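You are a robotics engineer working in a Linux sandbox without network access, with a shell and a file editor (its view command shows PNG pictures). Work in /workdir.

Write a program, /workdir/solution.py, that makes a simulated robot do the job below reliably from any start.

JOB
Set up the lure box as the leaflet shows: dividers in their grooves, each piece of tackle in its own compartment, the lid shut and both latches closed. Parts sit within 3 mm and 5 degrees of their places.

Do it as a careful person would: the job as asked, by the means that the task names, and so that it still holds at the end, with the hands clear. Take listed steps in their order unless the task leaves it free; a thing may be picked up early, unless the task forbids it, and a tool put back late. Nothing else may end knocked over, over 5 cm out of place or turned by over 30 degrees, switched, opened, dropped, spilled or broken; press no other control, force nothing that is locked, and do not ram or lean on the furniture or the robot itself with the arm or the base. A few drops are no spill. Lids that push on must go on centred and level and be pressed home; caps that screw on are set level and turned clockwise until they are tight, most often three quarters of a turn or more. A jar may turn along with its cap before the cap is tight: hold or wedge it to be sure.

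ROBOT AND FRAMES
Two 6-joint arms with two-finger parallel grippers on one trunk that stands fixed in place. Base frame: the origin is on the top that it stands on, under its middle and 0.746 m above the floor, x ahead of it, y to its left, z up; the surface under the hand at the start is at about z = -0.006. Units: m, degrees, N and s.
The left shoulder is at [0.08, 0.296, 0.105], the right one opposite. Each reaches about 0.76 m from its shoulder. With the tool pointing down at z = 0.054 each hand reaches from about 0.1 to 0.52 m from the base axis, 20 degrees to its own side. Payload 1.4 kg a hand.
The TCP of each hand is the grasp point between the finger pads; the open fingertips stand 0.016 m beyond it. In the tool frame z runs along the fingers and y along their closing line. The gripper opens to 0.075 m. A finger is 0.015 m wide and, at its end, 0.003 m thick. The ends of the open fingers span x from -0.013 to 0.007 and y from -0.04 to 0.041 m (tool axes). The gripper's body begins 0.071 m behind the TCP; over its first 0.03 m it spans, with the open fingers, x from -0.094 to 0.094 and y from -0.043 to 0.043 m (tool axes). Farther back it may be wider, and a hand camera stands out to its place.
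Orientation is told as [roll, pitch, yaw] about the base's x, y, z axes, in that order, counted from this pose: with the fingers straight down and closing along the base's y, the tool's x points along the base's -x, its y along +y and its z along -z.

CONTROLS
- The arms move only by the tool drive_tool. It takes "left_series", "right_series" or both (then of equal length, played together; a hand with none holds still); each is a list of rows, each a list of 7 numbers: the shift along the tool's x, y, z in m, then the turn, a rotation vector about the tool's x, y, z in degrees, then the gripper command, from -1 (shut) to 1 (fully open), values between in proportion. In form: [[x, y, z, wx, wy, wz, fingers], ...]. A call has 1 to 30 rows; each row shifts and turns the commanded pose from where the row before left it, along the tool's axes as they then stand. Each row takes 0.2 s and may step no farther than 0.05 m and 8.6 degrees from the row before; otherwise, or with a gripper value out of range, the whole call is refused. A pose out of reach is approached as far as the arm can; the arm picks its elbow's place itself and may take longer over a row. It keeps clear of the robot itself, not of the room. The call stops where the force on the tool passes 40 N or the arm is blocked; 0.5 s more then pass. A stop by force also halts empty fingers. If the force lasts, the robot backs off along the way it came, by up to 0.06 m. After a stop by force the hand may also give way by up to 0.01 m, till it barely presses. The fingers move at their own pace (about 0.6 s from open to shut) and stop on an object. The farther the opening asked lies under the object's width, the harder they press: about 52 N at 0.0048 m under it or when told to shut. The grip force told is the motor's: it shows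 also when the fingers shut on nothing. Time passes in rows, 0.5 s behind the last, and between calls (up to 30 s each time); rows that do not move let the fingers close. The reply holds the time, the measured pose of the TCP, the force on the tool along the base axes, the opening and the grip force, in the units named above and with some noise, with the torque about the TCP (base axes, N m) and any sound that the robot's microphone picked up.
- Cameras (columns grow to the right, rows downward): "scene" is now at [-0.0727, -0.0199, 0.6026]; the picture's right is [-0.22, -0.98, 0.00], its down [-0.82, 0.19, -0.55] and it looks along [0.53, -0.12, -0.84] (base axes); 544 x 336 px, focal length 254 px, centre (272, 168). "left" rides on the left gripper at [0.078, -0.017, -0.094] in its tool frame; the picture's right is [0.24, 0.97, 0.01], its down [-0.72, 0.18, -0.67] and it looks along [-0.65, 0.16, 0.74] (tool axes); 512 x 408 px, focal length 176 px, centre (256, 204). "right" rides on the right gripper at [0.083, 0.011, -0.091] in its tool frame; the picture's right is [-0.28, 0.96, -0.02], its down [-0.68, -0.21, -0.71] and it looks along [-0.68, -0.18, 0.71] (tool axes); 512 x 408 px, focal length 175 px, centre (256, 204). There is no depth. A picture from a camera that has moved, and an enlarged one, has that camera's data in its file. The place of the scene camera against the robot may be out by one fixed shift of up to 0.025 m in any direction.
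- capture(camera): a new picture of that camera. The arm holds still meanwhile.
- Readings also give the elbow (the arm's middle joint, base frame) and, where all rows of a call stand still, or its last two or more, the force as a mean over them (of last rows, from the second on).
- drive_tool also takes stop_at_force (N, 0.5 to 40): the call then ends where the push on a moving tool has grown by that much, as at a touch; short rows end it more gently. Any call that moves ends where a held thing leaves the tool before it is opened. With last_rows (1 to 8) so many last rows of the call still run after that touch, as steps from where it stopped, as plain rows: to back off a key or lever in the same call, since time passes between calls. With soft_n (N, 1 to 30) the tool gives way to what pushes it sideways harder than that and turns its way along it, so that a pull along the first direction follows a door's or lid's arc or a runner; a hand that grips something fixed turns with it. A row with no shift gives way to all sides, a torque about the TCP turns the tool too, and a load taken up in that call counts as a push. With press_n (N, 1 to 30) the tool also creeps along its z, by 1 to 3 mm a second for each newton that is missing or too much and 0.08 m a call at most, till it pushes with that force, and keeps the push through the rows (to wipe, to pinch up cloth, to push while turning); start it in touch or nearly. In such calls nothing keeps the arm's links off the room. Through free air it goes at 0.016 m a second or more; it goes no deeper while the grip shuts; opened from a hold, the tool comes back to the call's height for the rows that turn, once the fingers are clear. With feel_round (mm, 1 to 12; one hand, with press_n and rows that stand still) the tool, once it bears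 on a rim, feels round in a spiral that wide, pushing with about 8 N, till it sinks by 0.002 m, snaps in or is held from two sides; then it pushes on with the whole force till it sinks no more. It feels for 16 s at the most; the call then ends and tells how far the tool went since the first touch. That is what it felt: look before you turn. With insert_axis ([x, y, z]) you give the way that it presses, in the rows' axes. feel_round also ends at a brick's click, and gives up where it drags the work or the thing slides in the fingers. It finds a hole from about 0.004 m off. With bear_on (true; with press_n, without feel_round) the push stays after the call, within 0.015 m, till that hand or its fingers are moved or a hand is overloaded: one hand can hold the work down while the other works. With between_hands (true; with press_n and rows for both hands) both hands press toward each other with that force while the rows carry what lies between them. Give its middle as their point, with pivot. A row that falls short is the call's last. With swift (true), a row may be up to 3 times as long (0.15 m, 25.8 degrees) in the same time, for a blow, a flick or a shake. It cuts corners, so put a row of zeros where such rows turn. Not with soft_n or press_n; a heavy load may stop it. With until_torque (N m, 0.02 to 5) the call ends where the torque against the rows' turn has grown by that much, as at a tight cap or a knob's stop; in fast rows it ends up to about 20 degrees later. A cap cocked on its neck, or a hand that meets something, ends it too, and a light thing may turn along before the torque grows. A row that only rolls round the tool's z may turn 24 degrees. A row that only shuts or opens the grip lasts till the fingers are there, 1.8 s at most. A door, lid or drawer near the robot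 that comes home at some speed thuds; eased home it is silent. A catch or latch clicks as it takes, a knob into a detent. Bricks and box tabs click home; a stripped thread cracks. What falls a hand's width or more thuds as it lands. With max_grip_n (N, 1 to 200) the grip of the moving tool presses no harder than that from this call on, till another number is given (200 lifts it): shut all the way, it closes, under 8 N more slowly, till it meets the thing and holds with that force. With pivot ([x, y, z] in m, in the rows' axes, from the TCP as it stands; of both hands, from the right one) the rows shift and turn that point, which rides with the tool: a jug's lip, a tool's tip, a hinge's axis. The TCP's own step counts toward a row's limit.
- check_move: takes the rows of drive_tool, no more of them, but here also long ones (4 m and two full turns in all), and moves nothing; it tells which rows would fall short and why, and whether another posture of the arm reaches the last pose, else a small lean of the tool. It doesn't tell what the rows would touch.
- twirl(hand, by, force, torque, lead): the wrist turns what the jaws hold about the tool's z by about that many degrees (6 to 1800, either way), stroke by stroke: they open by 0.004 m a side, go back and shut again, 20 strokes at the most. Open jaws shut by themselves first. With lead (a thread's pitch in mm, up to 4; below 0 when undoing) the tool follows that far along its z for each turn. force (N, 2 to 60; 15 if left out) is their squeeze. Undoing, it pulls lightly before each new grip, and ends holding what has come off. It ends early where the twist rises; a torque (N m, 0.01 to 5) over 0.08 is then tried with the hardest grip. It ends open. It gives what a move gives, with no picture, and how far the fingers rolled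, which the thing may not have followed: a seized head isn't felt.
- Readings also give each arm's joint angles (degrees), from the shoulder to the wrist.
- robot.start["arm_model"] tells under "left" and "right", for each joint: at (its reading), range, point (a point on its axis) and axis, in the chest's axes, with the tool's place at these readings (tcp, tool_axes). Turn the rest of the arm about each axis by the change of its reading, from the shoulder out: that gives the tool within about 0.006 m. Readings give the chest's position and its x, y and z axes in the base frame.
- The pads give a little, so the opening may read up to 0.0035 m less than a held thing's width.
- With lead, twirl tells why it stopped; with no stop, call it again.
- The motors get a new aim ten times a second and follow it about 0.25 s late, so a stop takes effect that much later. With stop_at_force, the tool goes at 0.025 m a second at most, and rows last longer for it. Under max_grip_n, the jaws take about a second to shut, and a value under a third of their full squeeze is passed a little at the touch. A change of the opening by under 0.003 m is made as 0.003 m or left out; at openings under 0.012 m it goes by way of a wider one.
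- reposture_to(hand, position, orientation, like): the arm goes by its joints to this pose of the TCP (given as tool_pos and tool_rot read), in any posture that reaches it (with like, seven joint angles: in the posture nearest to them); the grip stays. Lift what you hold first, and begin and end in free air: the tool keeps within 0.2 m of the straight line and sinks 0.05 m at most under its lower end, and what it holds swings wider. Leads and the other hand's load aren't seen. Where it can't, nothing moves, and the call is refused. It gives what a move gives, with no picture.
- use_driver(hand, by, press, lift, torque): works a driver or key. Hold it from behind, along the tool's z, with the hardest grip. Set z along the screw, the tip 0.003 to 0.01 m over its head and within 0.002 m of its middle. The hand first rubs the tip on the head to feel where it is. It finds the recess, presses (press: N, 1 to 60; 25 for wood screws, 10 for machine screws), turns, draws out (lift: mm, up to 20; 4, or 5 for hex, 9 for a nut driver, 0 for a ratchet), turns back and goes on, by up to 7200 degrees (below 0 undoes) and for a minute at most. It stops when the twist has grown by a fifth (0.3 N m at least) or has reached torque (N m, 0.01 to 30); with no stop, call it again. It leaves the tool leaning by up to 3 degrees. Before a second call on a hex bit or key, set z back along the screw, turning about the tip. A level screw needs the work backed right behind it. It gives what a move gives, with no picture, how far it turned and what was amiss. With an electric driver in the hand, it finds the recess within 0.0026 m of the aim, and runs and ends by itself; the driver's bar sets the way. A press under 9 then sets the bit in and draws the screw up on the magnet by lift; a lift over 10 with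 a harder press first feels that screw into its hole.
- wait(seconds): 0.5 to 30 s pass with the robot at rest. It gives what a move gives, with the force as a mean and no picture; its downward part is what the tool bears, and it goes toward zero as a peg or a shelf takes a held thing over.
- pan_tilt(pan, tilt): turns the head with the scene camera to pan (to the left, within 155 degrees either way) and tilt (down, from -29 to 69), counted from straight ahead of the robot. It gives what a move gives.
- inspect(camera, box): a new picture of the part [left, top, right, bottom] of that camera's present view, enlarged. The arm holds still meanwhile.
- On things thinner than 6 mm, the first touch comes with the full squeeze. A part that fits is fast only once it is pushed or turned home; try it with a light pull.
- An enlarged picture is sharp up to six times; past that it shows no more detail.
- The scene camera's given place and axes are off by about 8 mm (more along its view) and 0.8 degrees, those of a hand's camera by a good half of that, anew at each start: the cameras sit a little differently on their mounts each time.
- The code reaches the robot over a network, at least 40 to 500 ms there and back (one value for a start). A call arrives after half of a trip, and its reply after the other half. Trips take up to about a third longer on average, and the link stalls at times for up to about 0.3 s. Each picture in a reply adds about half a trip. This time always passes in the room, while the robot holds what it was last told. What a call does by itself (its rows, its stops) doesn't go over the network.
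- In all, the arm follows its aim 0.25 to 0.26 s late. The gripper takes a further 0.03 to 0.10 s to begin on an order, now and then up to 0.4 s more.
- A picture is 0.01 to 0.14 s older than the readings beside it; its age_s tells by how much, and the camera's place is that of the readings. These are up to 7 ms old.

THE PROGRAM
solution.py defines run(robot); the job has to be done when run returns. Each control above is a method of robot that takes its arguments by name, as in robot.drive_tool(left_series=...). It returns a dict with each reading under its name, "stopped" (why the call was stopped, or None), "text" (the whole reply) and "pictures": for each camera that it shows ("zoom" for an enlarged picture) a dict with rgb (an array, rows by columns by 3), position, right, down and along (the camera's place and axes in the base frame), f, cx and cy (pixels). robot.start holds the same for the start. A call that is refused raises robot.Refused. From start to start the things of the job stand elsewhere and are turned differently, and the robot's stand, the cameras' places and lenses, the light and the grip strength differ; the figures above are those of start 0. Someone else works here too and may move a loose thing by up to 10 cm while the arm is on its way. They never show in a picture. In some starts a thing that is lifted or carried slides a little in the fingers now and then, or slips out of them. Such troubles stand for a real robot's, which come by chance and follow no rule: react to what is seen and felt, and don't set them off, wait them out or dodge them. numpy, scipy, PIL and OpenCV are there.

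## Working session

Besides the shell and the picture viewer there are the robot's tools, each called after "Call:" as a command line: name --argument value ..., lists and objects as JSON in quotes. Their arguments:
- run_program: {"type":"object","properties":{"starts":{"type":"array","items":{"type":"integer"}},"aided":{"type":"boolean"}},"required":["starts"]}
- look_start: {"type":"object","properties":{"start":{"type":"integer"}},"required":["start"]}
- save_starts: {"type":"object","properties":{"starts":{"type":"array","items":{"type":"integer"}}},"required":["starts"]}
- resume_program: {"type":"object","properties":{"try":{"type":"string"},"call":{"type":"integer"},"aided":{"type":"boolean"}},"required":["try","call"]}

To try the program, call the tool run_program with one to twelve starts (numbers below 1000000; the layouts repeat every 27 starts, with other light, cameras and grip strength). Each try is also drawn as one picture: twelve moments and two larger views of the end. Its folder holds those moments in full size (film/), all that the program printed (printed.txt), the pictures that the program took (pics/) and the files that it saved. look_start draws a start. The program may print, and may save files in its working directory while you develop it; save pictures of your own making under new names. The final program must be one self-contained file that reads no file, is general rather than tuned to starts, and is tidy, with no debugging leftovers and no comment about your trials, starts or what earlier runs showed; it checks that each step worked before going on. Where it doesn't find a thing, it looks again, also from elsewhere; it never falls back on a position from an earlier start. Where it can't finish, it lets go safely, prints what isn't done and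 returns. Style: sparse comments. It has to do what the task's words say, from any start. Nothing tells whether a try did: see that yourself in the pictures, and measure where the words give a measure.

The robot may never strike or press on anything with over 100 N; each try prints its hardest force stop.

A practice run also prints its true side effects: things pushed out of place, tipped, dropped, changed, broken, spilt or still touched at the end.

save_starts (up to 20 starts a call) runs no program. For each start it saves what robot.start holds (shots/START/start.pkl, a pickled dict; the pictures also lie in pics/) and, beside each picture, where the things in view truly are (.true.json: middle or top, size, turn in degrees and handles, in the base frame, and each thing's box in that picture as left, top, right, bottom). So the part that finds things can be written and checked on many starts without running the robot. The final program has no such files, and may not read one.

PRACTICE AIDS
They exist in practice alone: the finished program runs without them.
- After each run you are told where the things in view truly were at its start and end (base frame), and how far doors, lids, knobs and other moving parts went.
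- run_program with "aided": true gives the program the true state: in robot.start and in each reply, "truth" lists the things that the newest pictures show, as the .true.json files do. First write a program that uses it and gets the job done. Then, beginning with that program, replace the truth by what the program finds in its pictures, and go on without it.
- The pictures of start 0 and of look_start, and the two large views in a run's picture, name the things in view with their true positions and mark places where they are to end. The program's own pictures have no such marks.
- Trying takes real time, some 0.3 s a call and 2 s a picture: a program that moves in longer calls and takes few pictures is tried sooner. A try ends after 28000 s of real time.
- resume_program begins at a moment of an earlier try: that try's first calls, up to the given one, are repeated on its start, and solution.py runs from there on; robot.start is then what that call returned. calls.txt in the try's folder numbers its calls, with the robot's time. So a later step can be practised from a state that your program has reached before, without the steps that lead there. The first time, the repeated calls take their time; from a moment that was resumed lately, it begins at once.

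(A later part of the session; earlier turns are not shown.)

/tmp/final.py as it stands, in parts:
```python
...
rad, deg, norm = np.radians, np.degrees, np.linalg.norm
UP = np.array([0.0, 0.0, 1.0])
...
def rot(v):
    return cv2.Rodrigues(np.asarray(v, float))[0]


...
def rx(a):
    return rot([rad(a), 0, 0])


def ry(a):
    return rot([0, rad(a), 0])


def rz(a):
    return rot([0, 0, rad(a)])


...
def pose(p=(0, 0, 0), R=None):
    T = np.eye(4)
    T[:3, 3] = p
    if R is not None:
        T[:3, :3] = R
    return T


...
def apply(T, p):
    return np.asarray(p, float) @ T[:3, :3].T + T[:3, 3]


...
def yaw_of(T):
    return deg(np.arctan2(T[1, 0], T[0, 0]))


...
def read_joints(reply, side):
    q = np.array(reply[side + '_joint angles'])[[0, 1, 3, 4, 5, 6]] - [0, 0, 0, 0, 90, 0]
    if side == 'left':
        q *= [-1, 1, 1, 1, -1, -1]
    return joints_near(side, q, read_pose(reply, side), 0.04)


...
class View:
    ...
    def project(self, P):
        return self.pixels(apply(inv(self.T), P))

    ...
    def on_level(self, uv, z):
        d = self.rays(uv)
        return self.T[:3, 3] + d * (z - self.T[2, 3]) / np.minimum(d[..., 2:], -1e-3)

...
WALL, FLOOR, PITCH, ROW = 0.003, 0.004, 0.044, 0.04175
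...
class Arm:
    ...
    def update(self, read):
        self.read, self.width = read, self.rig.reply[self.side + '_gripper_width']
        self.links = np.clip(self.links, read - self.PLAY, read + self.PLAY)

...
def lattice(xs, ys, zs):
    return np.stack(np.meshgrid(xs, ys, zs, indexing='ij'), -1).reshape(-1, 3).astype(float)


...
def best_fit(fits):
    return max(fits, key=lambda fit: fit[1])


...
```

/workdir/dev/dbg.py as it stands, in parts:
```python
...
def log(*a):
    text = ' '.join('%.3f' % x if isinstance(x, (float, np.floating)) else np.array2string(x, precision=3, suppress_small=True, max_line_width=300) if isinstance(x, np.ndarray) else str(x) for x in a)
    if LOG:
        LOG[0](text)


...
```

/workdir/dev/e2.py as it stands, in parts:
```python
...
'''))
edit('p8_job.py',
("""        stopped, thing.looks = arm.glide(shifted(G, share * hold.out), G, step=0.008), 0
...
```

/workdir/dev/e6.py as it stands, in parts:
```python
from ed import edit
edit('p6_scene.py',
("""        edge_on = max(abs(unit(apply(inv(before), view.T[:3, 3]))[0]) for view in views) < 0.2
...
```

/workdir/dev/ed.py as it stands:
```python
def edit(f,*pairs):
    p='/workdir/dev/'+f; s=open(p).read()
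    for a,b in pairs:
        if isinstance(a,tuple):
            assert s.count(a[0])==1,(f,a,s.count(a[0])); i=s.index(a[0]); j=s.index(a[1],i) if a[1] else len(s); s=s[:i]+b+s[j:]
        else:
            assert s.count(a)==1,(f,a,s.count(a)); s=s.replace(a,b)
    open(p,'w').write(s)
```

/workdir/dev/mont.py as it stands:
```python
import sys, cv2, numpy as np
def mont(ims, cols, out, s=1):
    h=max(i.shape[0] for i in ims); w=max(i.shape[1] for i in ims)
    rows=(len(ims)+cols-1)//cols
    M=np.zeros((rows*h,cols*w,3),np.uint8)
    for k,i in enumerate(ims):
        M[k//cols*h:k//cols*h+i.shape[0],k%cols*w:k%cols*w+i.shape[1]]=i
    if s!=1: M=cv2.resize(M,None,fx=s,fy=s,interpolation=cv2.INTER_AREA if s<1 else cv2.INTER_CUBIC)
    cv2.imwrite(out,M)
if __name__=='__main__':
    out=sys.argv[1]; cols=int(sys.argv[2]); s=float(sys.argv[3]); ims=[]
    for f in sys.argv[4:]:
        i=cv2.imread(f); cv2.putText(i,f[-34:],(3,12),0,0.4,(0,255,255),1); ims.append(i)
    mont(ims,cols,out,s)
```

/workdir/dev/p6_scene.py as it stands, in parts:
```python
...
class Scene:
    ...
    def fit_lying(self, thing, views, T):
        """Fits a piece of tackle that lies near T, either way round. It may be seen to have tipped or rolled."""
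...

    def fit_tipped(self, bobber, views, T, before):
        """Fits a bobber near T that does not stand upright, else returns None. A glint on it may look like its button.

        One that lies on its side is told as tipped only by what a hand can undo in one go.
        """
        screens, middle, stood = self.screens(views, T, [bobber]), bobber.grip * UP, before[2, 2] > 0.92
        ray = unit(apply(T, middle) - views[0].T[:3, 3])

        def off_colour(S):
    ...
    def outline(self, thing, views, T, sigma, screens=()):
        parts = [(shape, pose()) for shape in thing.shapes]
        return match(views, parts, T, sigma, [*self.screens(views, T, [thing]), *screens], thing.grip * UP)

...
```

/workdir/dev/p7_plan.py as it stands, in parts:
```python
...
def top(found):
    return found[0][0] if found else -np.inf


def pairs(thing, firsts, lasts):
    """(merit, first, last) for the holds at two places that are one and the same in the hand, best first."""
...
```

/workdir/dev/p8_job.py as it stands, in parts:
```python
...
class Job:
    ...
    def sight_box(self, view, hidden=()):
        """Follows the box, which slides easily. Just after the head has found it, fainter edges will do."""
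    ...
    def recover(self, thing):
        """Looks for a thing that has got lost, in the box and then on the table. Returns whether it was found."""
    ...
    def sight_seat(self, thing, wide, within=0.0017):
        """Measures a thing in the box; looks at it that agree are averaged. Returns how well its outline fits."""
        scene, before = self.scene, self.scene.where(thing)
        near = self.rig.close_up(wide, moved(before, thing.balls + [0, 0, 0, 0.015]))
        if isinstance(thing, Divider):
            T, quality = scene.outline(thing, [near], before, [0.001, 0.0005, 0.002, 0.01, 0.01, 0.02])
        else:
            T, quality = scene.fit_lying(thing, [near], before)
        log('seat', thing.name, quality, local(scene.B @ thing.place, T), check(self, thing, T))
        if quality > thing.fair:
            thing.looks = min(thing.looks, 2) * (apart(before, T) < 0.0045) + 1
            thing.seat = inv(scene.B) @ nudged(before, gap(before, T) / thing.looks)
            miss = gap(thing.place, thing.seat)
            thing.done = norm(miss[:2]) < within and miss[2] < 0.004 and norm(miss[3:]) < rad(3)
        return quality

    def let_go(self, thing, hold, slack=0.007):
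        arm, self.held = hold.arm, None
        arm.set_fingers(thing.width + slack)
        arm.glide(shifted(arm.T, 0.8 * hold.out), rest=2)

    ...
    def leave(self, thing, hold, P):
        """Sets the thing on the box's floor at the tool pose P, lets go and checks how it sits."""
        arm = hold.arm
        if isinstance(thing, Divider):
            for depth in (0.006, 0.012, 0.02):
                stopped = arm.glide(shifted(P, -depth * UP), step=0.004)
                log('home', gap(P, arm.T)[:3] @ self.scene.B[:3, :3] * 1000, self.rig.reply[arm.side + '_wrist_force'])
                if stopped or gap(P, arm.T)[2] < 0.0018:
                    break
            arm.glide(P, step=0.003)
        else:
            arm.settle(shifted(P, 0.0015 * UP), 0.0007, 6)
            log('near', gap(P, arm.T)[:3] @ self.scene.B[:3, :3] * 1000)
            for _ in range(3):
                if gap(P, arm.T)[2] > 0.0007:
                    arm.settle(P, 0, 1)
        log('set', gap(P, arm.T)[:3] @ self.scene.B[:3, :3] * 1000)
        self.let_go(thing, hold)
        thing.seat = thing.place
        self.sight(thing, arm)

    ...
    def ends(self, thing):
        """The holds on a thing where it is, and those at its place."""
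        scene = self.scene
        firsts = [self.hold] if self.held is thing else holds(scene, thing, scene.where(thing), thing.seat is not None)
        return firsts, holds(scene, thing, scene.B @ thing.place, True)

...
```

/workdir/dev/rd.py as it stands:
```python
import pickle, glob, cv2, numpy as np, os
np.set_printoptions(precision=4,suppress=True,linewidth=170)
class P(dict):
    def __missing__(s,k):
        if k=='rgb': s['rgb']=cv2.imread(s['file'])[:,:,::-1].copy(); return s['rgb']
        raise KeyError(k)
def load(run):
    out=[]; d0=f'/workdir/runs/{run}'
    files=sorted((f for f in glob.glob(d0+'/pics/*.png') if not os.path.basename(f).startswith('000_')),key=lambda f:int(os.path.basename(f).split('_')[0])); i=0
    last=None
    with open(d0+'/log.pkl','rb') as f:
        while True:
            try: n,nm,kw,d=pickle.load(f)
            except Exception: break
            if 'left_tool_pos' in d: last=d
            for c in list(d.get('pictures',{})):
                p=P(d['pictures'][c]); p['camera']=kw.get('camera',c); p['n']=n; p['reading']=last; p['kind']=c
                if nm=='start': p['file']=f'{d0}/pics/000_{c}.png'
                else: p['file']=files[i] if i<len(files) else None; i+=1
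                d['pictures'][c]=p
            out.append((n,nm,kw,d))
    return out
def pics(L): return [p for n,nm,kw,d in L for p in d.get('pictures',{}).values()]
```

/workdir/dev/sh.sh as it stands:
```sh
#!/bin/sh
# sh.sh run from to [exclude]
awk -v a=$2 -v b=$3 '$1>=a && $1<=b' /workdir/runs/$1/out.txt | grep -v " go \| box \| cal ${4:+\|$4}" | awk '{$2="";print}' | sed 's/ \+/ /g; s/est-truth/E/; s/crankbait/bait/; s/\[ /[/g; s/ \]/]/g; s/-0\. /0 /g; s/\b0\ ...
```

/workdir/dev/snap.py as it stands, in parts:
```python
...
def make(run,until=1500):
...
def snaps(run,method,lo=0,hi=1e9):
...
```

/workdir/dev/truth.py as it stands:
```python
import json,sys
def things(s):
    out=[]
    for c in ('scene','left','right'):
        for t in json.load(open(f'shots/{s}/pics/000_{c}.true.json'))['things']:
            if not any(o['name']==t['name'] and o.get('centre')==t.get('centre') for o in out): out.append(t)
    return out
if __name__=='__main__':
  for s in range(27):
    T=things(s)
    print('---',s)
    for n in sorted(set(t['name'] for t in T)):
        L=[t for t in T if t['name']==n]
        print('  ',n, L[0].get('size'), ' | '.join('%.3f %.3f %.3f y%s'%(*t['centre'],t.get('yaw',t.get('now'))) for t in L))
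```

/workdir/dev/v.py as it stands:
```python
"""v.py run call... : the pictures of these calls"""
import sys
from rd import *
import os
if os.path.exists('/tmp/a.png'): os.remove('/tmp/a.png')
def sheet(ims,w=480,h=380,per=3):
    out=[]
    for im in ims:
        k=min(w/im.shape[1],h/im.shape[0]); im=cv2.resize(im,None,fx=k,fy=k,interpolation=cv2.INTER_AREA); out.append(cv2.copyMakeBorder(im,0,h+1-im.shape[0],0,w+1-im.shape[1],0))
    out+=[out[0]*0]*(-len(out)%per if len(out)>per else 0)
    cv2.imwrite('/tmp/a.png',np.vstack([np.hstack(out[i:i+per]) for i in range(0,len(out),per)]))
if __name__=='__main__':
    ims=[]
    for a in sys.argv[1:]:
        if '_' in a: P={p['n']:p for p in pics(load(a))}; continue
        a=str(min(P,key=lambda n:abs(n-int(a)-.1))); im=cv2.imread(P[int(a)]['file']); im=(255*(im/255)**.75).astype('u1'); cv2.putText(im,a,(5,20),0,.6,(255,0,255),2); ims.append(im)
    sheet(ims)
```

Call:
run_program --starts '[523,525,506,527,528,529,530,531,532,533]'

```text
start 523: the program ran to its end; ended at 1365 s after 784 calls; force stops 0; side effects: none; picture: runs/069_start523/film.png
truly, at the start (base frame, m): lure box middle [0.41, -0.121, 0.022], turned -45.0 degrees; divider middle [0.476, -0.379, 0.025], turned -8.0 degrees; divider middle [0.51, -0.384, 0.025], turned -8.0 degrees; divider middle [0.543, -0.389, 0.025], turned -8.0 degrees; divider middle [0.577, -0.394, 0.025], turned -8.0 degrees; divider middle [0.611, -0.399, 0.025], turned -8.0 degrees; divider middle [0.644, -0.403, 0.025], turned -8.0 degrees; round bobber middle [0.659, -0.536, 0.016], turned -162.0 degrees; split shot tub middle [0.577, -0.265, 0.013], turned -178.0 degrees; round bobber middle [0.731, -0.427, 0.016], turned 139.0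 degrees; swivel tub middle [0.374, -0.397, 0.013], turned -121.0 degrees; leader spool middle [0.252, -0.25, 0.008], turned 37.0 degrees; small crankbait middle [0.117, -0.159, 0.008], turned 31.0 degrees; small crankbait middle [0.294, 0.145, 0.008], turned 123.0 degrees; small crankbait middle [0.258, 0.039, 0.008], turned 47.0 degrees; lure box lid middle [0.513, -0.016, 0.11], turned to 130.0 degrees (shut 0.0, open 130.0)
truly, at the end (base frame, m): lure box middle [0.414, -0.117, 0.022], turned -45.0 degrees; divider middle [0.325, -0.082, 0.023], turned 135.0 degrees; divider middle [0.356, -0.113, 0.023], turned -45.0 degrees; divider middle [0.388, -0.144, 0.023], turned 135.0 degrees; divider middle [0.419, -0.175, 0.023], turned 135.0 degrees; divider middle [0.415, -0.054, 0.023], turned 135.0 degrees; divider middle [0.477, -0.116, 0.023], turned 135.0 degrees; round bobber middle [0.309, -0.067, 0.02], turned -28.0 degrees; split shot tub middle [0.341, -0.097, 0.017], turned 137.0 degrees; round bobber middle [0.373, -0.13, 0.02], turned -28.0 degrees; swivel tub middle [0.404, -0.158, 0.017], turned -166.0 degrees; leader spool middle [0.451, -0.208, 0.012], turned 82.0 degrees; small crankbait middle [0.383, -0.025, 0.012], turned -45.0 degrees; small crankbait middle [0.446, -0.086, 0.012], turned -45.0 degrees; small crankbait middle [0.508, -0.148, 0.012], turned -46.0 degrees
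truly, parts that move: lure box lid turns from 0 (shut) to 130 (open) degrees: 130 at the start, 93.9 to 130 on the way, 93.9 at the end; right lure box latch turns from 0 (shut) to 70 (open) degrees: 70 at the start, -0 to 70 on the way, -0 at the end; left lure box latch turns from 0 (shut) to 70 (open) degrees: 70 at the start, -0 to 70 on the way, -0 at the end
END 1531 225 353

start 525: the program ran to its end; ended at 1291 s after 798 calls; force stops 0; side effects: none; picture: runs/069_start525/film.png
truly, at the start (base frame, m): lure box middle [0.278, 0.016, 0.015], turned -15.0 degrees; divider middle [0.434, -0.163, 0.018], turned 5.0 degrees; divider middle [0.467, -0.16, 0.018], turned 5.0 degrees; divider middle [0.501, -0.157, 0.018], turned 5.0 degrees; divider middle [0.535, -0.154, 0.018], turned 5.0 degrees; divider middle [0.569, -0.151, 0.018], turned 5.0 degrees; divider middle [0.603, -0.148, 0.018], turned 5.0 degrees; round bobber middle [0.502, -0.324, 0.009], turned 70.0 degrees; split shot tub middle [0.458, -0.297, 0.006], turned 46.0 degrees; round bobber middle [0.72, -0.185, 0.009], turned -35.0 degrees; swivel tub middle [0.141, 0.171, 0.006], turned 91.0 degrees; leader spool middle [0.344, -0.204, 0.001], turned -130.0 degrees; small crankbait middle [0.279, -0.199, 0.001], turned -121.0 degrees; small crankbait middle [-0.024, 0.106, 0.001], turned 157.0 degrees; small crankbait middle [0.102, -0.14, 0.001], turned 11.0 degrees; lure box lid middle [0.315, 0.158, 0.104], turned to 130.0 degrees (shut 0.0, open 130.0)
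truly, at the end (base frame, m): lure box middle [0.277, 0.017, 0.015], turned -15.0 degrees; divider middle [0.225, -0.009, 0.016], turned 165.0 degrees; divider middle [0.182, 0.002, 0.016], turned 165.0 degrees; divider middle [0.268, -0.02, 0.016], turned 165.0 degrees; divider middle [0.31, -0.031, 0.016], turned -15.0 degrees; divider middle [0.246, 0.072, 0.016], turned -15.0 degrees; divider middle [0.331, 0.048, 0.016], turned -15.0 degrees; round bobber middle [0.161, 0.007, 0.013], turned -125.0 degrees; split shot tub middle [0.204, -0.004, 0.01], turned 31.0 degrees; round bobber middle [0.245, -0.015, 0.013], turned -21.0 degrees; swivel tub middle [0.288, -0.025, 0.01], turned 60.0 degrees; leader spool middle [0.354, -0.044, 0.005], turned -55.0 degrees; small crankbait middle [0.204, 0.079, 0.005], turned -15.0 degrees; small crankbait middle [0.289, 0.056, 0.005], turned -16.0 degrees; small crankbait middle [0.373, 0.035, 0.005], turned -16.0 degrees
truly, parts that move: lure box lid turns from 0 (shut) to 130 (open) degrees: 130 at the start, 92.7 to 130 on the way, 92.7 at the end; left lure box latch turns from 0 (shut) to 70 (open) degrees: 70 at the start, -0 to 70 on the way, -0 at the end; right lure box latch turns from 0 (shut) to 70 (open) degrees: 70 at the start, -0 to 70 on the way, -0 at the end
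END 1377 182 353

start 506: the program ran to its end; ended at 1059 s after 676 calls; force stops 0; side effects: none; picture: runs/069_start506/film.png
truly, at the start (base frame, m): lure box middle [0.412, -0.153, 0.021], turned -32.0 degrees; divider middle [0.38, -0.331, 0.024], turned -40.0 degrees; divider middle [0.407, -0.353, 0.024], turned -40.0 degrees; divider middle [0.433, -0.375, 0.024], turned -40.0 degrees; divider middle [0.459, -0.397, 0.024], turned -40.0 degrees; divider middle [0.484, -0.418, 0.024], turned -40.0 degrees; divider middle [0.511, -0.441, 0.024], turned -40.0 degrees; round bobber middle [0.242, 0.104, 0.016], turned 142.0 degrees; split shot tub middle [0.51, -0.565, 0.013], turned 133.0 degrees; round bobber middle [0.263, -0.265, 0.016], turned -63.0 degrees; swivel tub middle [0.648, -0.281, 0.013], turned 120.0 degrees; leader spool middle [0.716, -0.367, 0.008], turned 110.0 degrees; small crankbait middle [0.33, 0.075, 0.008], turned -116.0 degrees; small crankbait middle [0.199, -0.124, 0.008], turned 6.0 degrees; small crankbait middle [0.218, -0.339, 0.008], turned -140.0 degrees; lure box lid middle [0.489, -0.028, 0.11], turned to 130.0 degrees (shut 0.0, open 130.0)
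truly, at the end (base frame, m): lure box middle [0.413, -0.151, 0.021], turned -32.0 degrees; divider middle [0.393, -0.183, 0.022], turned -32.0 degrees; divider middle [0.355, -0.16, 0.022], turned -32.0 degrees; divider middle [0.319, -0.136, 0.022], turned -32.0 degrees; divider middle [0.43, -0.206, 0.022], turned -32.0 degrees; divider middle [0.4, -0.089, 0.022], turned -32.0 degrees; divider middle [0.475, -0.136, 0.022], turned -32.0 degrees; round bobber middle [0.299, -0.125, 0.02], turned 109.0 degrees; split shot tub middle [0.338, -0.148, 0.017], turned 101.0 degrees; round bobber middle [0.374, -0.172, 0.02], turned -96.0 degrees; swivel tub middle [0.411, -0.194, 0.017], turned 58.0 degrees; leader spool middle [0.468, -0.229, 0.012], turned 153.0 degrees; small crankbait middle [0.363, -0.069, 0.012], turned -33.0 degrees; small crankbait middle [0.436, -0.114, 0.012], turned -32.0 degrees; small crankbait middle [0.511, -0.163, 0.012], turned -33.0 degrees
truly, parts that move: lure box lid turns from 0 (shut) to 130 (open) degrees: 130 at the start, 72.5 to 130 on the way, 72.5 at the end; right lure box latch turns from 0 (shut) to 70 (open) degrees: 70 at the start, -0 to 70 on the way, -0 at the end; left lure box latch turns from 0 (shut) to 70 (open) degrees: 70 at the start, -0 to 70 on the way, -0 at the end
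END 1278 167 352

start 527: the program ran to its end; ended at 1170 s after 632 calls; force stops 0; side effects: none; picture: runs/069_start527/film.png
truly, at the start (base frame, m): lure box middle [0.365, -0.132, 0.02], turned -49.0 degrees; divider middle [0.353, -0.404, 0.023], turned -50.0 degrees; divider middle [0.366, -0.436, 0.023], turned -50.0 degrees; divider middle [0.397, -0.455, 0.023], turned -50.0 degrees; divider middle [0.419, -0.481, 0.023], turned -50.0 degrees; divider middle [0.44, -0.506, 0.023], turned -50.0 degrees; divider middle [0.463, -0.533, 0.023], turned -50.0 degrees; round bobber middle [0.561, -0.323, 0.014], turned 123.0 degrees; split shot tub middle [0.227, 0.006, 0.011], turned 20.0 degrees; round bobber middle [0.519, -0.439, 0.014], turned 95.0 degrees; swivel tub middle [0.649, -0.326, 0.011], turned 152.0 degrees; leader spool middle [0.228, -0.378, 0.006], turned 114.0 degrees; small crankbait middle [0.094, -0.071, 0.006], turned -152.0 degrees; small crankbait middle [0.231, 0.112, 0.006], turned -171.0 degrees; small crankbait middle [0.156, -0.218, 0.006], turned 2.0 degrees; lure box lid middle [0.476, -0.036, 0.109], turned to 130.0 degrees (shut 0.0, open 130.0)
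truly, at the end (base frame, m): lure box middle [0.365, -0.132, 0.02], turned -49.0 degrees; divider middle [0.365, -0.19, 0.021], turned -49.0 degrees; divider middle [0.37, -0.069, 0.021], turned -49.0 degrees; divider middle [0.307, -0.124, 0.021], turned -49.0 degrees; divider middle [0.335, -0.157, 0.021], turned 131.0 degrees; divider middle [0.278, -0.091, 0.021], turned 131.0 degrees; divider middle [0.428, -0.136, 0.021], turned -49.0 degrees; round bobber middle [0.263, -0.074, 0.018], turned 74.0 degrees; split shot tub middle [0.293, -0.108, 0.015], turned -30.0 degrees; round bobber middle [0.321, -0.141, 0.018], turned -134.0 degrees; swivel tub middle [0.351, -0.173, 0.015], turned 104.0 degrees; leader spool middle [0.394, -0.224, 0.01], turned 155.0 degrees; small crankbait middle [0.34, -0.037, 0.01], turned -49.0 degrees; small crankbait middle [0.398, -0.104, 0.01], turned -49.0 degrees; small crankbait middle [0.454, -0.171, 0.01], turned -49.0 degrees
truly, parts that move: lure box lid turns from 0 (shut) to 130 (open) degrees: 130 at the start, 93.7 to 130 on the way, 93.7 at the end; right lure box latch turns from 0 (shut) to 70 (open) degrees: 70 at the start, -0 to 70 on the way, -0 at the end; left lure box latch turns from 0 (shut) to 70 (open) degrees: 70 at the start, -0 to 70 on the way, -0 at the end
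END 1339 169 353

start 528: the program ran to its end; ended at 1258 s after 746 calls; force stops 0; side effects: none; picture: runs/069_start528/film.png
truly, at the start (base frame, m): lure box middle [0.332, -0.118, 0.022], turned -38.0 degrees; divider middle [0.422, -0.283, 0.025], turned -31.0 degrees; divider middle [0.451, -0.3, 0.025], turned -31.0 degrees; divider middle [0.48, -0.318, 0.025], turned -31.0 degrees; divider middle [0.509, -0.336, 0.025], turned -31.0 degrees; divider middle [0.538, -0.353, 0.025], turned -31.0 degrees; divider middle [0.567, -0.371, 0.025], turned -31.0 degrees; round bobber middle [0.223, -0.231, 0.016], turned -156.0 degrees; split shot tub middle [0.127, 0.075, 0.013], turned -57.0 degrees; round bobber middle [0.147, -0.239, 0.016], turned -139.0 degrees; swivel tub middle [0.537, -0.235, 0.013], turned -10.0 degrees; leader spool middle [0.427, -0.527, 0.008], turned 37.0 degrees; small crankbait middle [0.361, 0.073, 0.008], turned 115.0 degrees; small crankbait middle [0.175, 0.166, 0.008], turned -122.0 degrees; small crankbait middle [0.091, -0.15, 0.008], turned -87.0 degrees; right lure box latch middle [0.329, -0.245, 0.027], turned to 70.0 degrees (shut 0.0, open 70.0)
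truly, at the end (base frame, m): lure box middle [0.328, -0.109, 0.022], turned -38.0 degrees; divider middle [0.269, -0.112, 0.023], turned -38.0 degrees; divider middle [0.235, -0.085, 0.023], turned -38.0 degrees; divider middle [0.304, -0.139, 0.023], turned -38.0 degrees; divider middle [0.34, -0.166, 0.023], turned -38.0 degrees; divider middle [0.321, -0.046, 0.023], turned -38.0 degrees; divider middle [0.391, -0.1, 0.023], turned -38.0 degrees; round bobber middle [0.217, -0.072, 0.02], turned 165.0 degrees; split shot tub middle [0.253, -0.098, 0.017], turned -95.0 degrees; round bobber middle [0.286, -0.125, 0.02], turned -147.0 degrees; swivel tub middle [0.321, -0.153, 0.017], turned -48.0 degrees; leader spool middle [0.374, -0.193, 0.012], turned 28.0 degrees; small crankbait middle [0.284, -0.021, 0.012], turned -38.0 degrees; small crankbait middle [0.354, -0.074, 0.012], turned -39.0 degrees; small crankbait middle [0.425, -0.131, 0.012], turned -38.0 degrees
truly, parts that move: right lure box latch turns from 0 (shut) to 70 (open) degrees: 70 at the start, -0 to 70 on the way, -0 at the end; lure box lid turns from 0 (shut) to 130 (open) degrees: 130 at the start, 92.6 to 130 on the way, 92.6 at the end; left lure box latch turns from 0 (shut) to 70 (open) degrees: 70 at the start, -0 to 70 on the way, -0 at the end
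END 1503 237 353

start 529: the program ran to its end; ended at 1207 s after 689 calls; force stops 0; side effects: none; picture: runs/069_start529/film.png
truly, at the start (base frame, m): lure box middle [0.314, -0.123, 0.022], turned -63.0 degrees; divider middle [0.227, -0.36, 0.025], turned -88.0 degrees; divider middle [0.242, -0.393, 0.025], turned -88.0 degrees; divider middle [0.244, -0.427, 0.025], turned -88.0 degrees; divider middle [0.245, -0.461, 0.025], turned -88.0 degrees; divider middle [0.262, -0.494, 0.025], turned -89.0 degrees; divider middle [0.247, -0.529, 0.025], turned -88.0 degrees; round bobber middle [0.044, -0.085, 0.016], turned -6.0 degrees; split shot tub middle [0.389, -0.494, 0.013], turned -177.0 degrees; round bobber middle [0.189, -0.185, 0.016], turned -149.0 degrees; swivel tub middle [0.436, -0.277, 0.013], turned 96.0 degrees; leader spool middle [0.52, -0.49, 0.008], turned -42.0 degrees; small crankbait middle [0.165, 0.09, 0.008], turned -20.0 degrees; small crankbait middle [0.275, 0.15, 0.008], turned 28.0 degrees; small crankbait middle [0.063, 0.14, 0.008], turned -164.0 degrees; divider block middle [0.244, -0.443, 0.008], turned -88.0 degrees
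truly, at the end (base frame, m): lure box middle [0.313, -0.124, 0.022], turned -63.0 degrees; divider middle [0.259, -0.103, 0.023], turned -63.0 degrees; divider middle [0.299, -0.181, 0.023], turned -63.0 degrees; divider middle [0.279, -0.141, 0.023], turned -63.0 degrees; divider middle [0.374, -0.142, 0.023], turned -62.0 degrees; divider middle [0.333, -0.064, 0.023], turned -63.0 degrees; divider middle [0.238, -0.063, 0.023], turned -63.0 degrees; round bobber middle [0.229, -0.043, 0.02], turned -22.0 degrees; split shot tub middle [0.249, -0.083, 0.017], turned -60.0 degrees; round bobber middle [0.268, -0.123, 0.02], turned 148.0 degrees; swivel tub middle [0.289, -0.161, 0.017], turned 33.0 degrees; leader spool middle [0.321, -0.22, 0.012], turned -14.0 degrees; small crankbait middle [0.312, -0.027, 0.012], turned -63.0 degrees; small crankbait middle [0.352, -0.104, 0.012], turned -63.0 degrees; small crankbait middle [0.266, -0.078, 0.045], turned 170.0 degrees; pine post middle [-0.119, -0.832, 0.016], turned -141.0 degrees
truly, parts that move: right lure box latch turns from 0 (shut) to 70 (open) degrees: 70 at the start, 70 to 70 on the way, 70 at the end; lure box lid turns from 0 (shut) to 130 (open) degrees: 130 at the start, 130 to 130 on the way, 130 at the end; left lure box latch turns from 0 (shut) to 70 (open) degrees: 70 at the start, 70 to 70 on the way, 70 at the end
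Could not stow the white crankbait: the white crankbait is out of reach.
Not done: stow the white crankbait; check the filled box; set the white crankbait straight; shut the lid; close the left latch; close the right latch.
END 1531 349 354

start 530: the program ran to its end; ended at 1374 s after 757 calls; force stops 0; side effects: none; picture: runs/069_start530/film.png
truly, at the start (base frame, m): lure box middle [0.427, -0.153, 0.017], turned -35.0 degrees; divider middle [0.547, -0.318, 0.02], turned -59.0 degrees; divider middle [0.565, -0.347, 0.02], turned -59.0 degrees; divider middle [0.582, -0.376, 0.02], turned -59.0 degrees; divider middle [0.6, -0.405, 0.02], turned -59.0 degrees; divider middle [0.617, -0.434, 0.02], turned -59.0 degrees; divider middle [0.635, -0.463, 0.02], turned -59.0 degrees; round bobber middle [0.358, -0.334, 0.012], turned -66.0 degrees; split shot tub middle [0.628, -0.214, 0.009], turned -109.0 degrees; round bobber middle [0.632, -0.304, 0.012], turned -78.0 degrees; swivel tub middle [0.112, -0.038, 0.009], turned -148.0 degrees; leader spool middle [0.723, -0.367, 0.004], turned -51.0 degrees; small crankbait middle [0.295, 0.037, 0.004], turned -35.0 degrees; small crankbait middle [0.183, 0.03, 0.004], turned -118.0 degrees; small crankbait middle [0.17, -0.16, 0.004], turned 86.0 degrees; lure box lid middle [0.512, -0.033, 0.106], turned to 130.0 degrees (shut 0.0, open 130.0)
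truly, at the end (base frame, m): lure box middle [0.428, -0.152, 0.017], turned -36.0 degrees; divider middle [0.335, -0.131, 0.018], turned -36.0 degrees; divider middle [0.37, -0.157, 0.018], turned -36.0 degrees; divider middle [0.406, -0.183, 0.018], turned -36.0 degrees; divider middle [0.441, -0.209, 0.018], turned -36.0 degrees; divider middle [0.419, -0.089, 0.018], turned -36.0 degrees; divider middle [0.491, -0.141, 0.018], turned -36.0 degrees; round bobber middle [0.316, -0.118, 0.016], turned 79.0 degrees; split shot tub middle [0.353, -0.144, 0.013], turned -159.0 degrees; round bobber middle [0.388, -0.169, 0.016], turned -142.0 degrees; swivel tub middle [0.424, -0.195, 0.013], turned 117.0 degrees; leader spool middle [0.479, -0.234, 0.008], turned 36.0 degrees; small crankbait middle [0.384, -0.065, 0.008], turned -36.0 degrees; small crankbait middle [0.453, -0.116, 0.008], turned -36.0 degrees; small crankbait middle [0.526, -0.167, 0.008], turned -36.0 degrees
truly, parts that move: lure box lid turns from 0 (shut) to 130 (open) degrees: 130 at the start, 81.9 to 130 on the way, 81.9 at the end; left lure box latch turns from 0 (shut) to 70 (open) degrees: 70 at the start, -0 to 70 on the way, -0 at the end; right lure box latch turns from 0 (shut) to 70 (open) degrees: 70 at the start, -0 to 70 on the way, -0 at the end
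END 1536 248 355

start 531: the program ran to its end; ended at 1432 s after 841 calls; force stops 0; side effects: none; picture: runs/069_start531/film.png
truly, at the start (base frame, m): lure box middle [0.322, -0.122, 0.023], turned -31.0 degrees; divider middle [0.44, -0.276, 0.026], turned -32.0 degrees; divider middle [0.469, -0.294, 0.026], turned -32.0 degrees; divider middle [0.498, -0.312, 0.026], turned -32.0 degrees; divider middle [0.527, -0.33, 0.026], turned -32.0 degrees; divider middle [0.556, -0.348, 0.026], turned -32.0 degrees; divider middle [0.588, -0.357, 0.026], turned -32.0 degrees; round bobber middle [0.577, -0.271, 0.017], turned -55.0 degrees; split shot tub middle [0.153, -0.18, 0.014], turned -27.0 degrees; round bobber middle [0.507, -0.202, 0.017], turned -48.0 degrees; swivel tub middle [0.561, -0.191, 0.014], turned 6.0 degrees; leader spool middle [0.461, -0.468, 0.009], turned -102.0 degrees; small crankbait middle [0.158, 0.064, 0.009], turned 6.0 degrees; small crankbait middle [0.06, -0.109, 0.009], turned -95.0 degrees; small crankbait middle [0.198, 0.121, 0.009], turned -41.0 degrees; right lure box latch middle [0.334, -0.249, 0.028], turned to 70.0 degrees (shut 0.0, open 70.0)
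truly, at the end (base frame, m): lure box middle [0.323, -0.119, 0.023], turned -31.0 degrees; divider middle [0.227, -0.106, 0.024], turned -31.0 degrees; divider middle [0.265, -0.129, 0.024], turned -31.0 degrees; divider middle [0.303, -0.152, 0.024], turned -31.0 degrees; divider middle [0.341, -0.174, 0.024], turned 149.0 degrees; divider middle [0.309, -0.057, 0.024], turned -31.0 degrees; divider middle [0.384, -0.103, 0.024], turned -31.0 degrees; round bobber middle [0.209, -0.095, 0.021], turned -87.0 degrees; split shot tub middle [0.247, -0.117, 0.018], turned -58.0 degrees; round bobber middle [0.284, -0.14, 0.021], turned -76.0 degrees; swivel tub middle [0.321, -0.163, 0.018], turned -23.0 degrees; leader spool middle [0.379, -0.197, 0.013], turned -119.0 degrees; small crankbait middle [0.271, -0.037, 0.013], turned -30.0 degrees; small crankbait middle [0.345, -0.081, 0.013], turned -31.0 degrees; small crankbait middle [0.421, -0.128, 0.013], turned -32.0 degrees
truly, parts that move: right lure box latch turns from 0 (shut) to 70 (open) degrees: 70 at the start, -0 to 70 on the way, -0 at the end; lure box lid turns from 0 (shut) to 130 (open) degrees: 130 at the start, 57.8 to 130 on the way, 57.8 at the end; left lure box latch turns from 0 (shut) to 70 (open) degrees: 70 at the start, -0 to 70 on the way, -0 at the end
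END 1537 207 354

start 532: the program ran to its end; ended at 1252 s after 667 calls; force stops 0; side effects: none; picture: runs/069_start532/film.png
truly, at the start (base frame, m): lure box middle [0.402, -0.096, 0.015], turned -41.0 degrees; divider middle [0.352, -0.399, 0.018], turned -14.0 degrees; divider middle [0.385, -0.407, 0.018], turned -14.0 degrees; divider middle [0.418, -0.416, 0.018], turned -14.0 degrees; divider middle [0.451, -0.425, 0.018], turned -14.0 degrees; divider middle [0.484, -0.433, 0.018], turned -14.0 degrees; divider middle [0.517, -0.441, 0.018], turned -14.0 degrees; round bobber middle [0.241, -0.28, 0.01], turned 146.0 degrees; split shot tub middle [0.583, -0.297, 0.007], turned 122.0 degrees; round bobber middle [0.246, -0.217, 0.01], turned 85.0 degrees; swivel tub middle [0.106, -0.151, 0.007], turned 3.0 degrees; leader spool middle [0.575, -0.367, 0.002], turned 2.0 degrees; small crankbait middle [0.129, 0.009, 0.002], turned -36.0 degrees; small crankbait middle [0.23, -0.156, 0.002], turned 16.0 degrees; small crankbait middle [0.221, 0.0, 0.002], turned -74.0 degrees; right lure box latch middle [0.392, -0.223, 0.021], turned to 70.0 degrees (shut 0.0, open 70.0)
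truly, at the end (base frame, m): lure box middle [0.404, -0.096, 0.015], turned -41.0 degrees; divider middle [0.412, -0.154, 0.016], turned -41.0 degrees; divider middle [0.345, -0.096, 0.016], turned 139.0 degrees; divider middle [0.312, -0.068, 0.016], turned -41.0 degrees; divider middle [0.379, -0.125, 0.016], turned 140.0 degrees; divider middle [0.399, -0.033, 0.016], turned 139.0 degrees; divider middle [0.466, -0.09, 0.016], turned 139.0 degrees; round bobber middle [0.295, -0.054, 0.014], turned -118.0 degrees; split shot tub middle [0.328, -0.082, 0.011], turned -99.0 degrees; round bobber middle [0.363, -0.111, 0.014], turned 45.0 degrees; swivel tub middle [0.395, -0.14, 0.011], turned -68.0 degrees; leader spool middle [0.447, -0.182, 0.006], turned 51.0 degrees; small crankbait middle [0.364, -0.007, 0.006], turned -42.0 degrees; small crankbait middle [0.433, -0.065, 0.006], turned -40.0 degrees; small crankbait middle [0.499, -0.12, 0.006], turned -41.0 degrees
truly, parts that move: right lure box latch turns from 0 (shut) to 70 (open) degrees: 70 at the start, 0 to 70 on the way, -0 at the end; lure box lid turns from 0 (shut) to 130 (open) degrees: 130 at the start, -0 to 130 on the way, -0 at the end; left lure box latch turns from 0 (shut) to 70 (open) degrees: 70 at the start, -0 to 70 on the way, -0 at the end
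END 1423 184 352

start 533: the program ran to its end; ended at 1345 s after 733 calls; force stops 0; side effects: none; picture: runs/069_start533/film.png
truly, at the start (base frame, m): lure box middle [0.412, -0.153, 0.02], turned -32.0 degrees; divider middle [0.38, -0.331, 0.023], turned -40.0 degrees; divider middle [0.407, -0.353, 0.023], turned -40.0 degrees; divider middle [0.433, -0.375, 0.023], turned -40.0 degrees; divider middle [0.459, -0.397, 0.023], turned -40.0 degrees; divider middle [0.484, -0.418, 0.023], turned -40.0 degrees; divider middle [0.511, -0.441, 0.023], turned -40.0 degrees; round bobber middle [0.242, 0.104, 0.015], turned 142.0 degrees; split shot tub middle [0.51, -0.565, 0.012], turned 133.0 degrees; round bobber middle [0.263, -0.265, 0.015], turned -63.0 degrees; swivel tub middle [0.648, -0.281, 0.012], turned 120.0 degrees; leader spool middle [0.716, -0.367, 0.007], turned 110.0 degrees; small crankbait middle [0.33, 0.075, 0.007], turned -116.0 degrees; small crankbait middle [0.199, -0.124, 0.007], turned 6.0 degrees; small crankbait middle [0.218, -0.339, 0.007], turned -140.0 degrees; lure box lid middle [0.489, -0.028, 0.109], turned to 130.0 degrees (shut 0.0, open 130.0)
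truly, at the end (base frame, m): lure box middle [0.414, -0.15, 0.02], turned -32.0 degrees; divider middle [0.356, -0.16, 0.021], turned -32.0 degrees; divider middle [0.394, -0.183, 0.021], turned -32.0 degrees; divider middle [0.319, -0.136, 0.021], turned -32.0 degrees; divider middle [0.431, -0.206, 0.021], turned -32.0 degrees; divider middle [0.4, -0.089, 0.021], turned -32.0 degrees; divider middle [0.475, -0.135, 0.021], turned -32.0 degrees; round bobber middle [0.3, -0.125, 0.019], turned 111.0 degrees; split shot tub middle [0.337, -0.149, 0.016], turned 146.0 degrees; round bobber middle [0.375, -0.172, 0.019], turned -95.0 degrees; swivel tub middle [0.411, -0.195, 0.016], turned 59.0 degrees; leader spool middle [0.469, -0.23, 0.011], turned 123.0 degrees; small crankbait middle [0.363, -0.067, 0.011], turned -32.0 degrees; small crankbait middle [0.438, -0.114, 0.011], turned -33.0 degrees; small crankbait middle [0.512, -0.16, 0.011], turned -33.0 degrees
truly, parts that move: lure box lid turns from 0 (shut) to 130 (open) degrees: 130 at the start, 69.9 to 130 on the way, 69.9 at the end; left lure box latch turns from 0 (shut) to 70 (open) degrees: 70 at the start, -0 to 70 on the way, -0 at the end; right lure box latch turns from 0 (shut) to 70 (open) degrees: 70 at the start, -0 to 70 on the way, -0 at the end
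END 1649 334 354
```

```bash
cd /workdir; python3 dev/st.py 069 | cut -c1-330; n=$(grep "== stow the white" runs/069_start529/out.txt | cut -d' ' -f1); sh dev/sh.sh 069_start529 $n $((n+110)) "rolled\|refresh" | head -50; for f in runs/069*/out.txt; do grep " take \| gripped\|not get hold" $f | awk -v f=${f#runs/} '/ take /{h=$0} /gripped/{ if (h ~ /\(-(43|45|48|51)/) print f, $1, substr(h, index(h,"take")+5, 52), $5, $6}'; done | sed 's/.out.txt//'
```

```text
506 673 | oc@472 T: crankbait is not where it was+ | sl@624 H:thud | ll@644 H:click+
523 781 | d3@116 SLIDE:rack ++ | sl@717 H:thud | ll@750 H:click+
525 795 | d5@166 SLIDE:rack + | sl@739 H:thud | ll@765 H:click+
527 629 | sl@578 H:thud | ll@598 H:click+
528 743 | oc@461 SLIDE:box 8 | bb@655 SLIDE:box 9 | sl@691 H:thud | ll@714 H:click+
529 686 | rb@225 T:e is no free way for right arm many | wc@565 H:thud STOPPED:anded pose is now measured one LOST: T:crankbait slipped from fingers NO:+ T:hite crankbait is out of reach NO:+ T:hite crankbait is out of reach many NO:+ T:hite crankbait is out of reach NO:+ T:hite crankbait is out of reach NO:+ T:hite crankbait is
530 754 | d6@193 SLIDE:rack  | ls@446 NO:+ | bb@671 SLIDE:rack  | sl@702 H:thud | ll@723 H:click+
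531 838 | d6@203 SLIDE:rack  | yb@404 many | sl@783 H:thud | ll@808 H:click+
532 664 | d6@199 SLIDE:rack  | sl@599 H:thud | ll@631 H:click+
533 730 | ls@389 NO:+ T:ader spool is not where it was NO:+ | wc@599 T: crankbait is not where it was | sl@678 H:thud | ll@700 H:click+
534 seat blue bait 0.517 [1. 0.2 0 0 0 -0.5]
534 == stow the white bait
534 plan white bait 9.050 14.000 -inf
541 stopover 11.611 [0.16 0.06 0.003]
547 sight 0.512
547 take white bait 9.018 left (20, 15, 0, 0) 9.192 moved [-2. 1.4 0.5 0 0 1.]
551 sight 0.527
551 take white bait 9.018 left (20, 15, 0, 0) 9.358 moved [0.9 -0.3 0 0 0 -0.3]
557 rest 0.876 1.038
559 gripped 0.001 18.000 [-0.4, -1.7, 0.3]
565 HEARD thud
565 STOPPED stopped in row 30 (left hand): the held thing left the tool; the commanded pose is now the measured one
565 LOST white bait 0.000 allow a turn about the tool's z of: [200.0, -40.0]
565 TROUBLE the white bait slipped from the fingers
575 keeled 0.102 0.037 -98.010
575 keeled 0.138 0.091 89.879
575 keeled 0.092 0.084 -98.021
575 keeled 0.235 0.276 -97.916
575 keeled 0.267 0.113 -154.941
575 keeled 0.203 0.056 -98.000
575 keeled 0.392 0.104 -98.001
575 keeled 0.200 0.052 -98.091
575 keeled 0.095 0.134 90.003
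575 keeled 0.258 0.072 -97.983
575 keeled 0.171 0.051 -154.961
575 keeled 0.117 0.093 127.999
575 keeled 0.223 0.043 -98.003
575 keeled 0.153 0.050 90.056
575 keeled 0.103 0.061 -48.017
575 keeled 0.235 0.086 -47.994
575 keeled 0.194 0.005 127.927
575 keeled 0.205 0.019 -98.007
575 keeled 0.357 0.183 -48.040
575 keeled 0.332 0.113 -97.969
575 keeled 0.222 0.152 -48.003
575 keeled 0.291 0.083 90.001
575 keeled 0.172 0.000 -154.988
575 keeled 0.189 0.101 -97.978
575 keeled 0.147 0.096 -48.011
575 keeled 0.111 0.149 -97.964
575 keeled 0.121 0.127 -97.989
575 keeled 0.214 0.163 -98.001
575 keeled 0.204 0.156 -48.010
575 keeled 0.076 0.048 127.995
575 keeled 0.184 0.164 -98.002
575 keeled 0.398 0.053 -154.795
575 keeled 0.190 0.056 -47.993
575 keeled 0.131 0.122 -154.994
575 keeled 0.131 0.052 -98.033
575 keeled 0.194 0.178 127.965
069_start506 402 leader spool 2.135 right (-43.5, 0, 0, 0) 3.479 move 0.001 54.800
069_start523 414 yellow bobber 6.450 right (-45, 20, 0, 300) 5.184 mo 0.001 28.000
069_start530 466 leader spool -1.390 right (-45, 0, 0, 345) 0.396 mov 0.001 50.400
069_start533 446 leader spool -2.347 right (-45, 0, 0, 0) 2.176 moved 0.003 55.100
```

```bash
cd /workdir; sh dev/sh.sh 069_start529 565 600 "rolled\|refresh\|keeled" | head -20; grep " go " runs/069_start529/out.txt | awk '$1>=541 && $1<=575'; python3 dev/v.py 069_start529 571 575 576; for f in runs/0[56]*/out.txt; do grep "LOST" $f | cut -c1-40 | sed "s#^#${f#runs/} $(grep -c FAILED $f) #"; done | sed 's/.out.txt//'; ls -d runs/0[56]* | wc -l
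```

```text
565 HEARD thud
565 STOPPED stopped in row 30 (left hand): the held thing left the tool; the commanded pose is now the measured one
565 LOST white bait 0.000 allow a turn about the tool's z of: [200.0, -40.0]
565 TROUBLE the white bait slipped from the fingers
576 seat white bait 0.549 [-188.2 -60.3 1.7 -21.7 37.5 -115.3]
576 plan white bait -inf 14.000 -inf
584 NO SLIDE box
590 NO SLIDE rack
590 TROUBLE the white bait is out of reach
590 plan white bait -inf 14.000 -inf
596 NO SLIDE box
545 962 go left [-127.  -14.  135.   66.  -23.   34.] 18 None
565 993 go left [ -44.    1.  123.   66.   24. -105.] 33 stopped in row 30 (left hand): the held thing left the tool; the commanded pose is now the measured one
566 997 go left [ -1. -15.  70.  70.   0.   0.] 2 None
568 1000 go left [ -1. -15.  70.  70.   0.   0.] 2 None
570 1008 go right [ 39.  -1.  98.  72.   6. -67.] 2 None
059_start475 1 636 880 LOST white crankbait 0.000 ]
061_start488 0 453 637 LOST orange crankbait 0.000 ght 
061_start495 1 305 531 LOST blue crankbait 0.000 ]
061_start495 1 457 841 LOST split shot tub 0.000 1
062_start488 0 423 610 LOST orange crankbait 0.000 ight
062_start500 1 338 597 LOST swivel tub 0.000 ght joints
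063_start11 0 112 130 LOST split shot tub 0.000 right 
064_start500 0 114 232 LOST split shot tub 0.000 .6
066_start500 1 335 589 LOST swivel tub 0.000 allow a tu
066_start501 0 520 790 LOST orange crankbait 0.000 eft 
067_start513 0 316 607 LOST split shot tub 0.000  26.0
068_start521 0 718 1138 LOST orange crankbait 0.000 
069_start529 1 565 993 LOST white crankbait 0.000  allo
120
```

View /tmp/a.png

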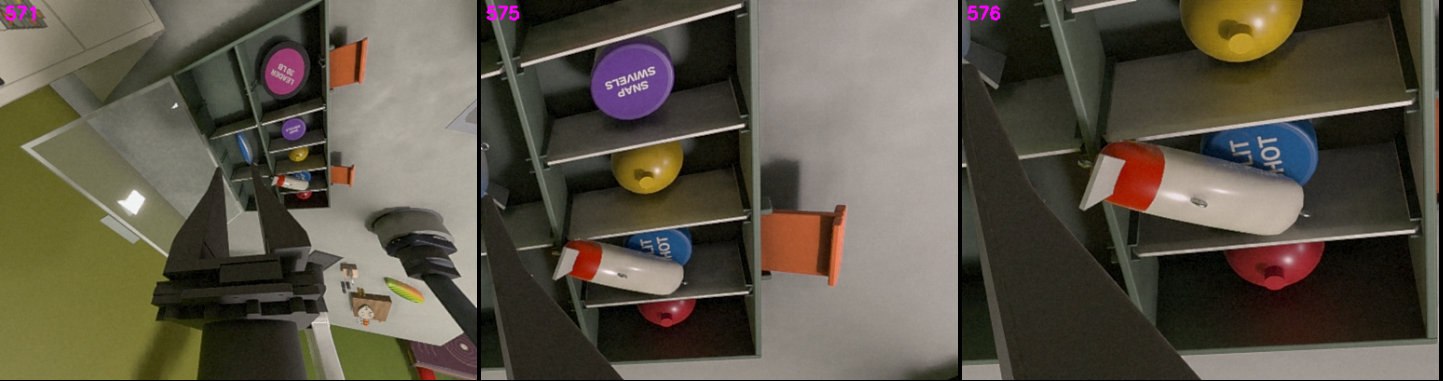

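```bash
cd /workdir/dev; cat > e3.py <<'E'
from ed import edit
edit('p6_scene.py',
('''    def fit_tipped(self, bobber''','''    def fit_perched(self, bait, views, T, lying_quality):
        """Fits a bait near T that has come to rest on the box's walls or on other tackle, else returns None. Its roll is left out."""
        middle, low = bait.grip * UP, self.z + FLOOR + bait.grip
        spot_seen = views[0].project(apply(T, middle))

        def fit(S):
            return self.outline(bait, views, S, [0.003, 0.003, 0.003, 0.15, 0.12, 0.12])

        S, quality = fit(best_fit(fit(pose(views[0].on_level(spot_seen, low + rise), rz(yaw_of(T) + turn) @ ry(pitch) @ rx(roll)) @ pose(-middle))
                                  for rise, turn, pitch in lattice([0.012, 0.026, 0.04], [0, 180], [-25, 0, 25]) for roll in (0, *bait.rests))[0])
        log('perched', quality, lying_quality, apply(S, middle), apply(S, middle)[2] - low, yaw_of(S), deg(np.arcsin(S[2, 0])))
        if quality < max(0.36, lying_quality - 0.02) or apply(S, middle)[2] < low + 0.01:
            return None
        return pose(apply(S, middle), rz(yaw_of(S)) @ ry(-deg(np.arcsin(S[2, 0])))) @ pose(-middle), quality

    def fit_tipped(self, bobber'''))
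edit('p8_job.py',
("""            T, quality = scene.fit_lying(thing, [near], before)
        log('seat'""","""            T, quality = scene.fit_lying(thing, [near], before)
        if isinstance(thing, Bait) and thing.fallen:
            T, quality = scene.fit_perched(thing, [near], before, quality) or (T, quality)
        log('seat'"""),
("""        self.let_go(thing, hold)
        thing.seat = thing.place
""","""        self.let_go(thing, hold)
        thing.seat, thing.fallen = thing.place, False
"""))
E
python3 e3.py; cat > d4.py <<'E'
from snap import *
import time
run='069_start529'
if not os.path.exists(f'/workdir/runs/{run}/snaps.pkl'): make(run,578)
for i,job,(thing,) in snaps(run,'recover',560,580):
    t=time.time(); print(i,job.recover(thing),time.time()-t)
    f,l=job.ends(thing); print([ (round(h.merit,1),h.arm.side,h[2:6]) for h in f[:6]], top(pairs(thing,f,l)))
E
timeout 570 python3 d4.py 2>&1 | grep -v keeled | tail
```

```text
069_start529 578 578 155
565 True 144.9429531097412
[] -inf
```

```bash
cd /workdir/dev; grep -n "def log" -A6 dbg.py lib.py | head -24; cat > d4.py <<'E'
from snap import *
import time
run='069_start529'
lib.log=lambda *a: a[0]!='keeled' and print(*a)
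for i,job,(thing,) in snaps(run,'recover',560,580):
    scene=job.scene; R=job.rig.robot; R.i=570; job.rig.reply=R.L[570][3]
    for arm in job.arms.values(): arm.update(read_joints(job.rig.reply,arm.side))
    wide=job.rig.wide('right'); job.sight_box(wide); R.i=575
    thing.seat=thing.place@pose([-.1882,-.0603,.0017],rot(rad([-21.7,37.5,-115.3])))
    t=time.time(); print(job.sight_seat(thing,wide),time.time()-t,R.i, apply(thing.seat,thing.grip*UP), yaw_of(thing.seat))
    f,l=job.ends(thing); print([ (round(h.merit,1),h.arm.side,h[2:6]) for h in f[:6]], top(pairs(thing,f,l)))
E
timeout 570 python3 d4.py 2>&1 | tail
```

```text
dbg.py:12:def log(*a):
dbg.py-13-    text = ' '.join('%.3f' % x if isinstance(x, (float, np.floating)) else np.array2string(x, precision=3, suppress_small=True, max_line_width=300) if isinstance(x, np.ndarray) else str(x) for x in a)
dbg.py-14-    if LOG:
dbg.py-15-        LOG[0](text)
dbg.py-16-
dbg.py-17-
dbg.py-18-def true_pose(t):
box right 0.5488230543703323 0.5494155474194254 [ 0.3  0.8 -0.   0.   0.   0.1]
perched 0.4866744366544845 0.5254112061790063 [ 0.263  -0.0697  0.0409] 0.025379584330172428 171.6729434872365 -10.718581582248348
seat white crankbait 0.5254112061790063 [-188.5  -60.1    1.7  -21.6   37.6 -115.7] 
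0.5254112061790063 30.54608416557312 576 [-0.0937 -0.0205  0.013 ] -120.3038964864417
[] -inf
```

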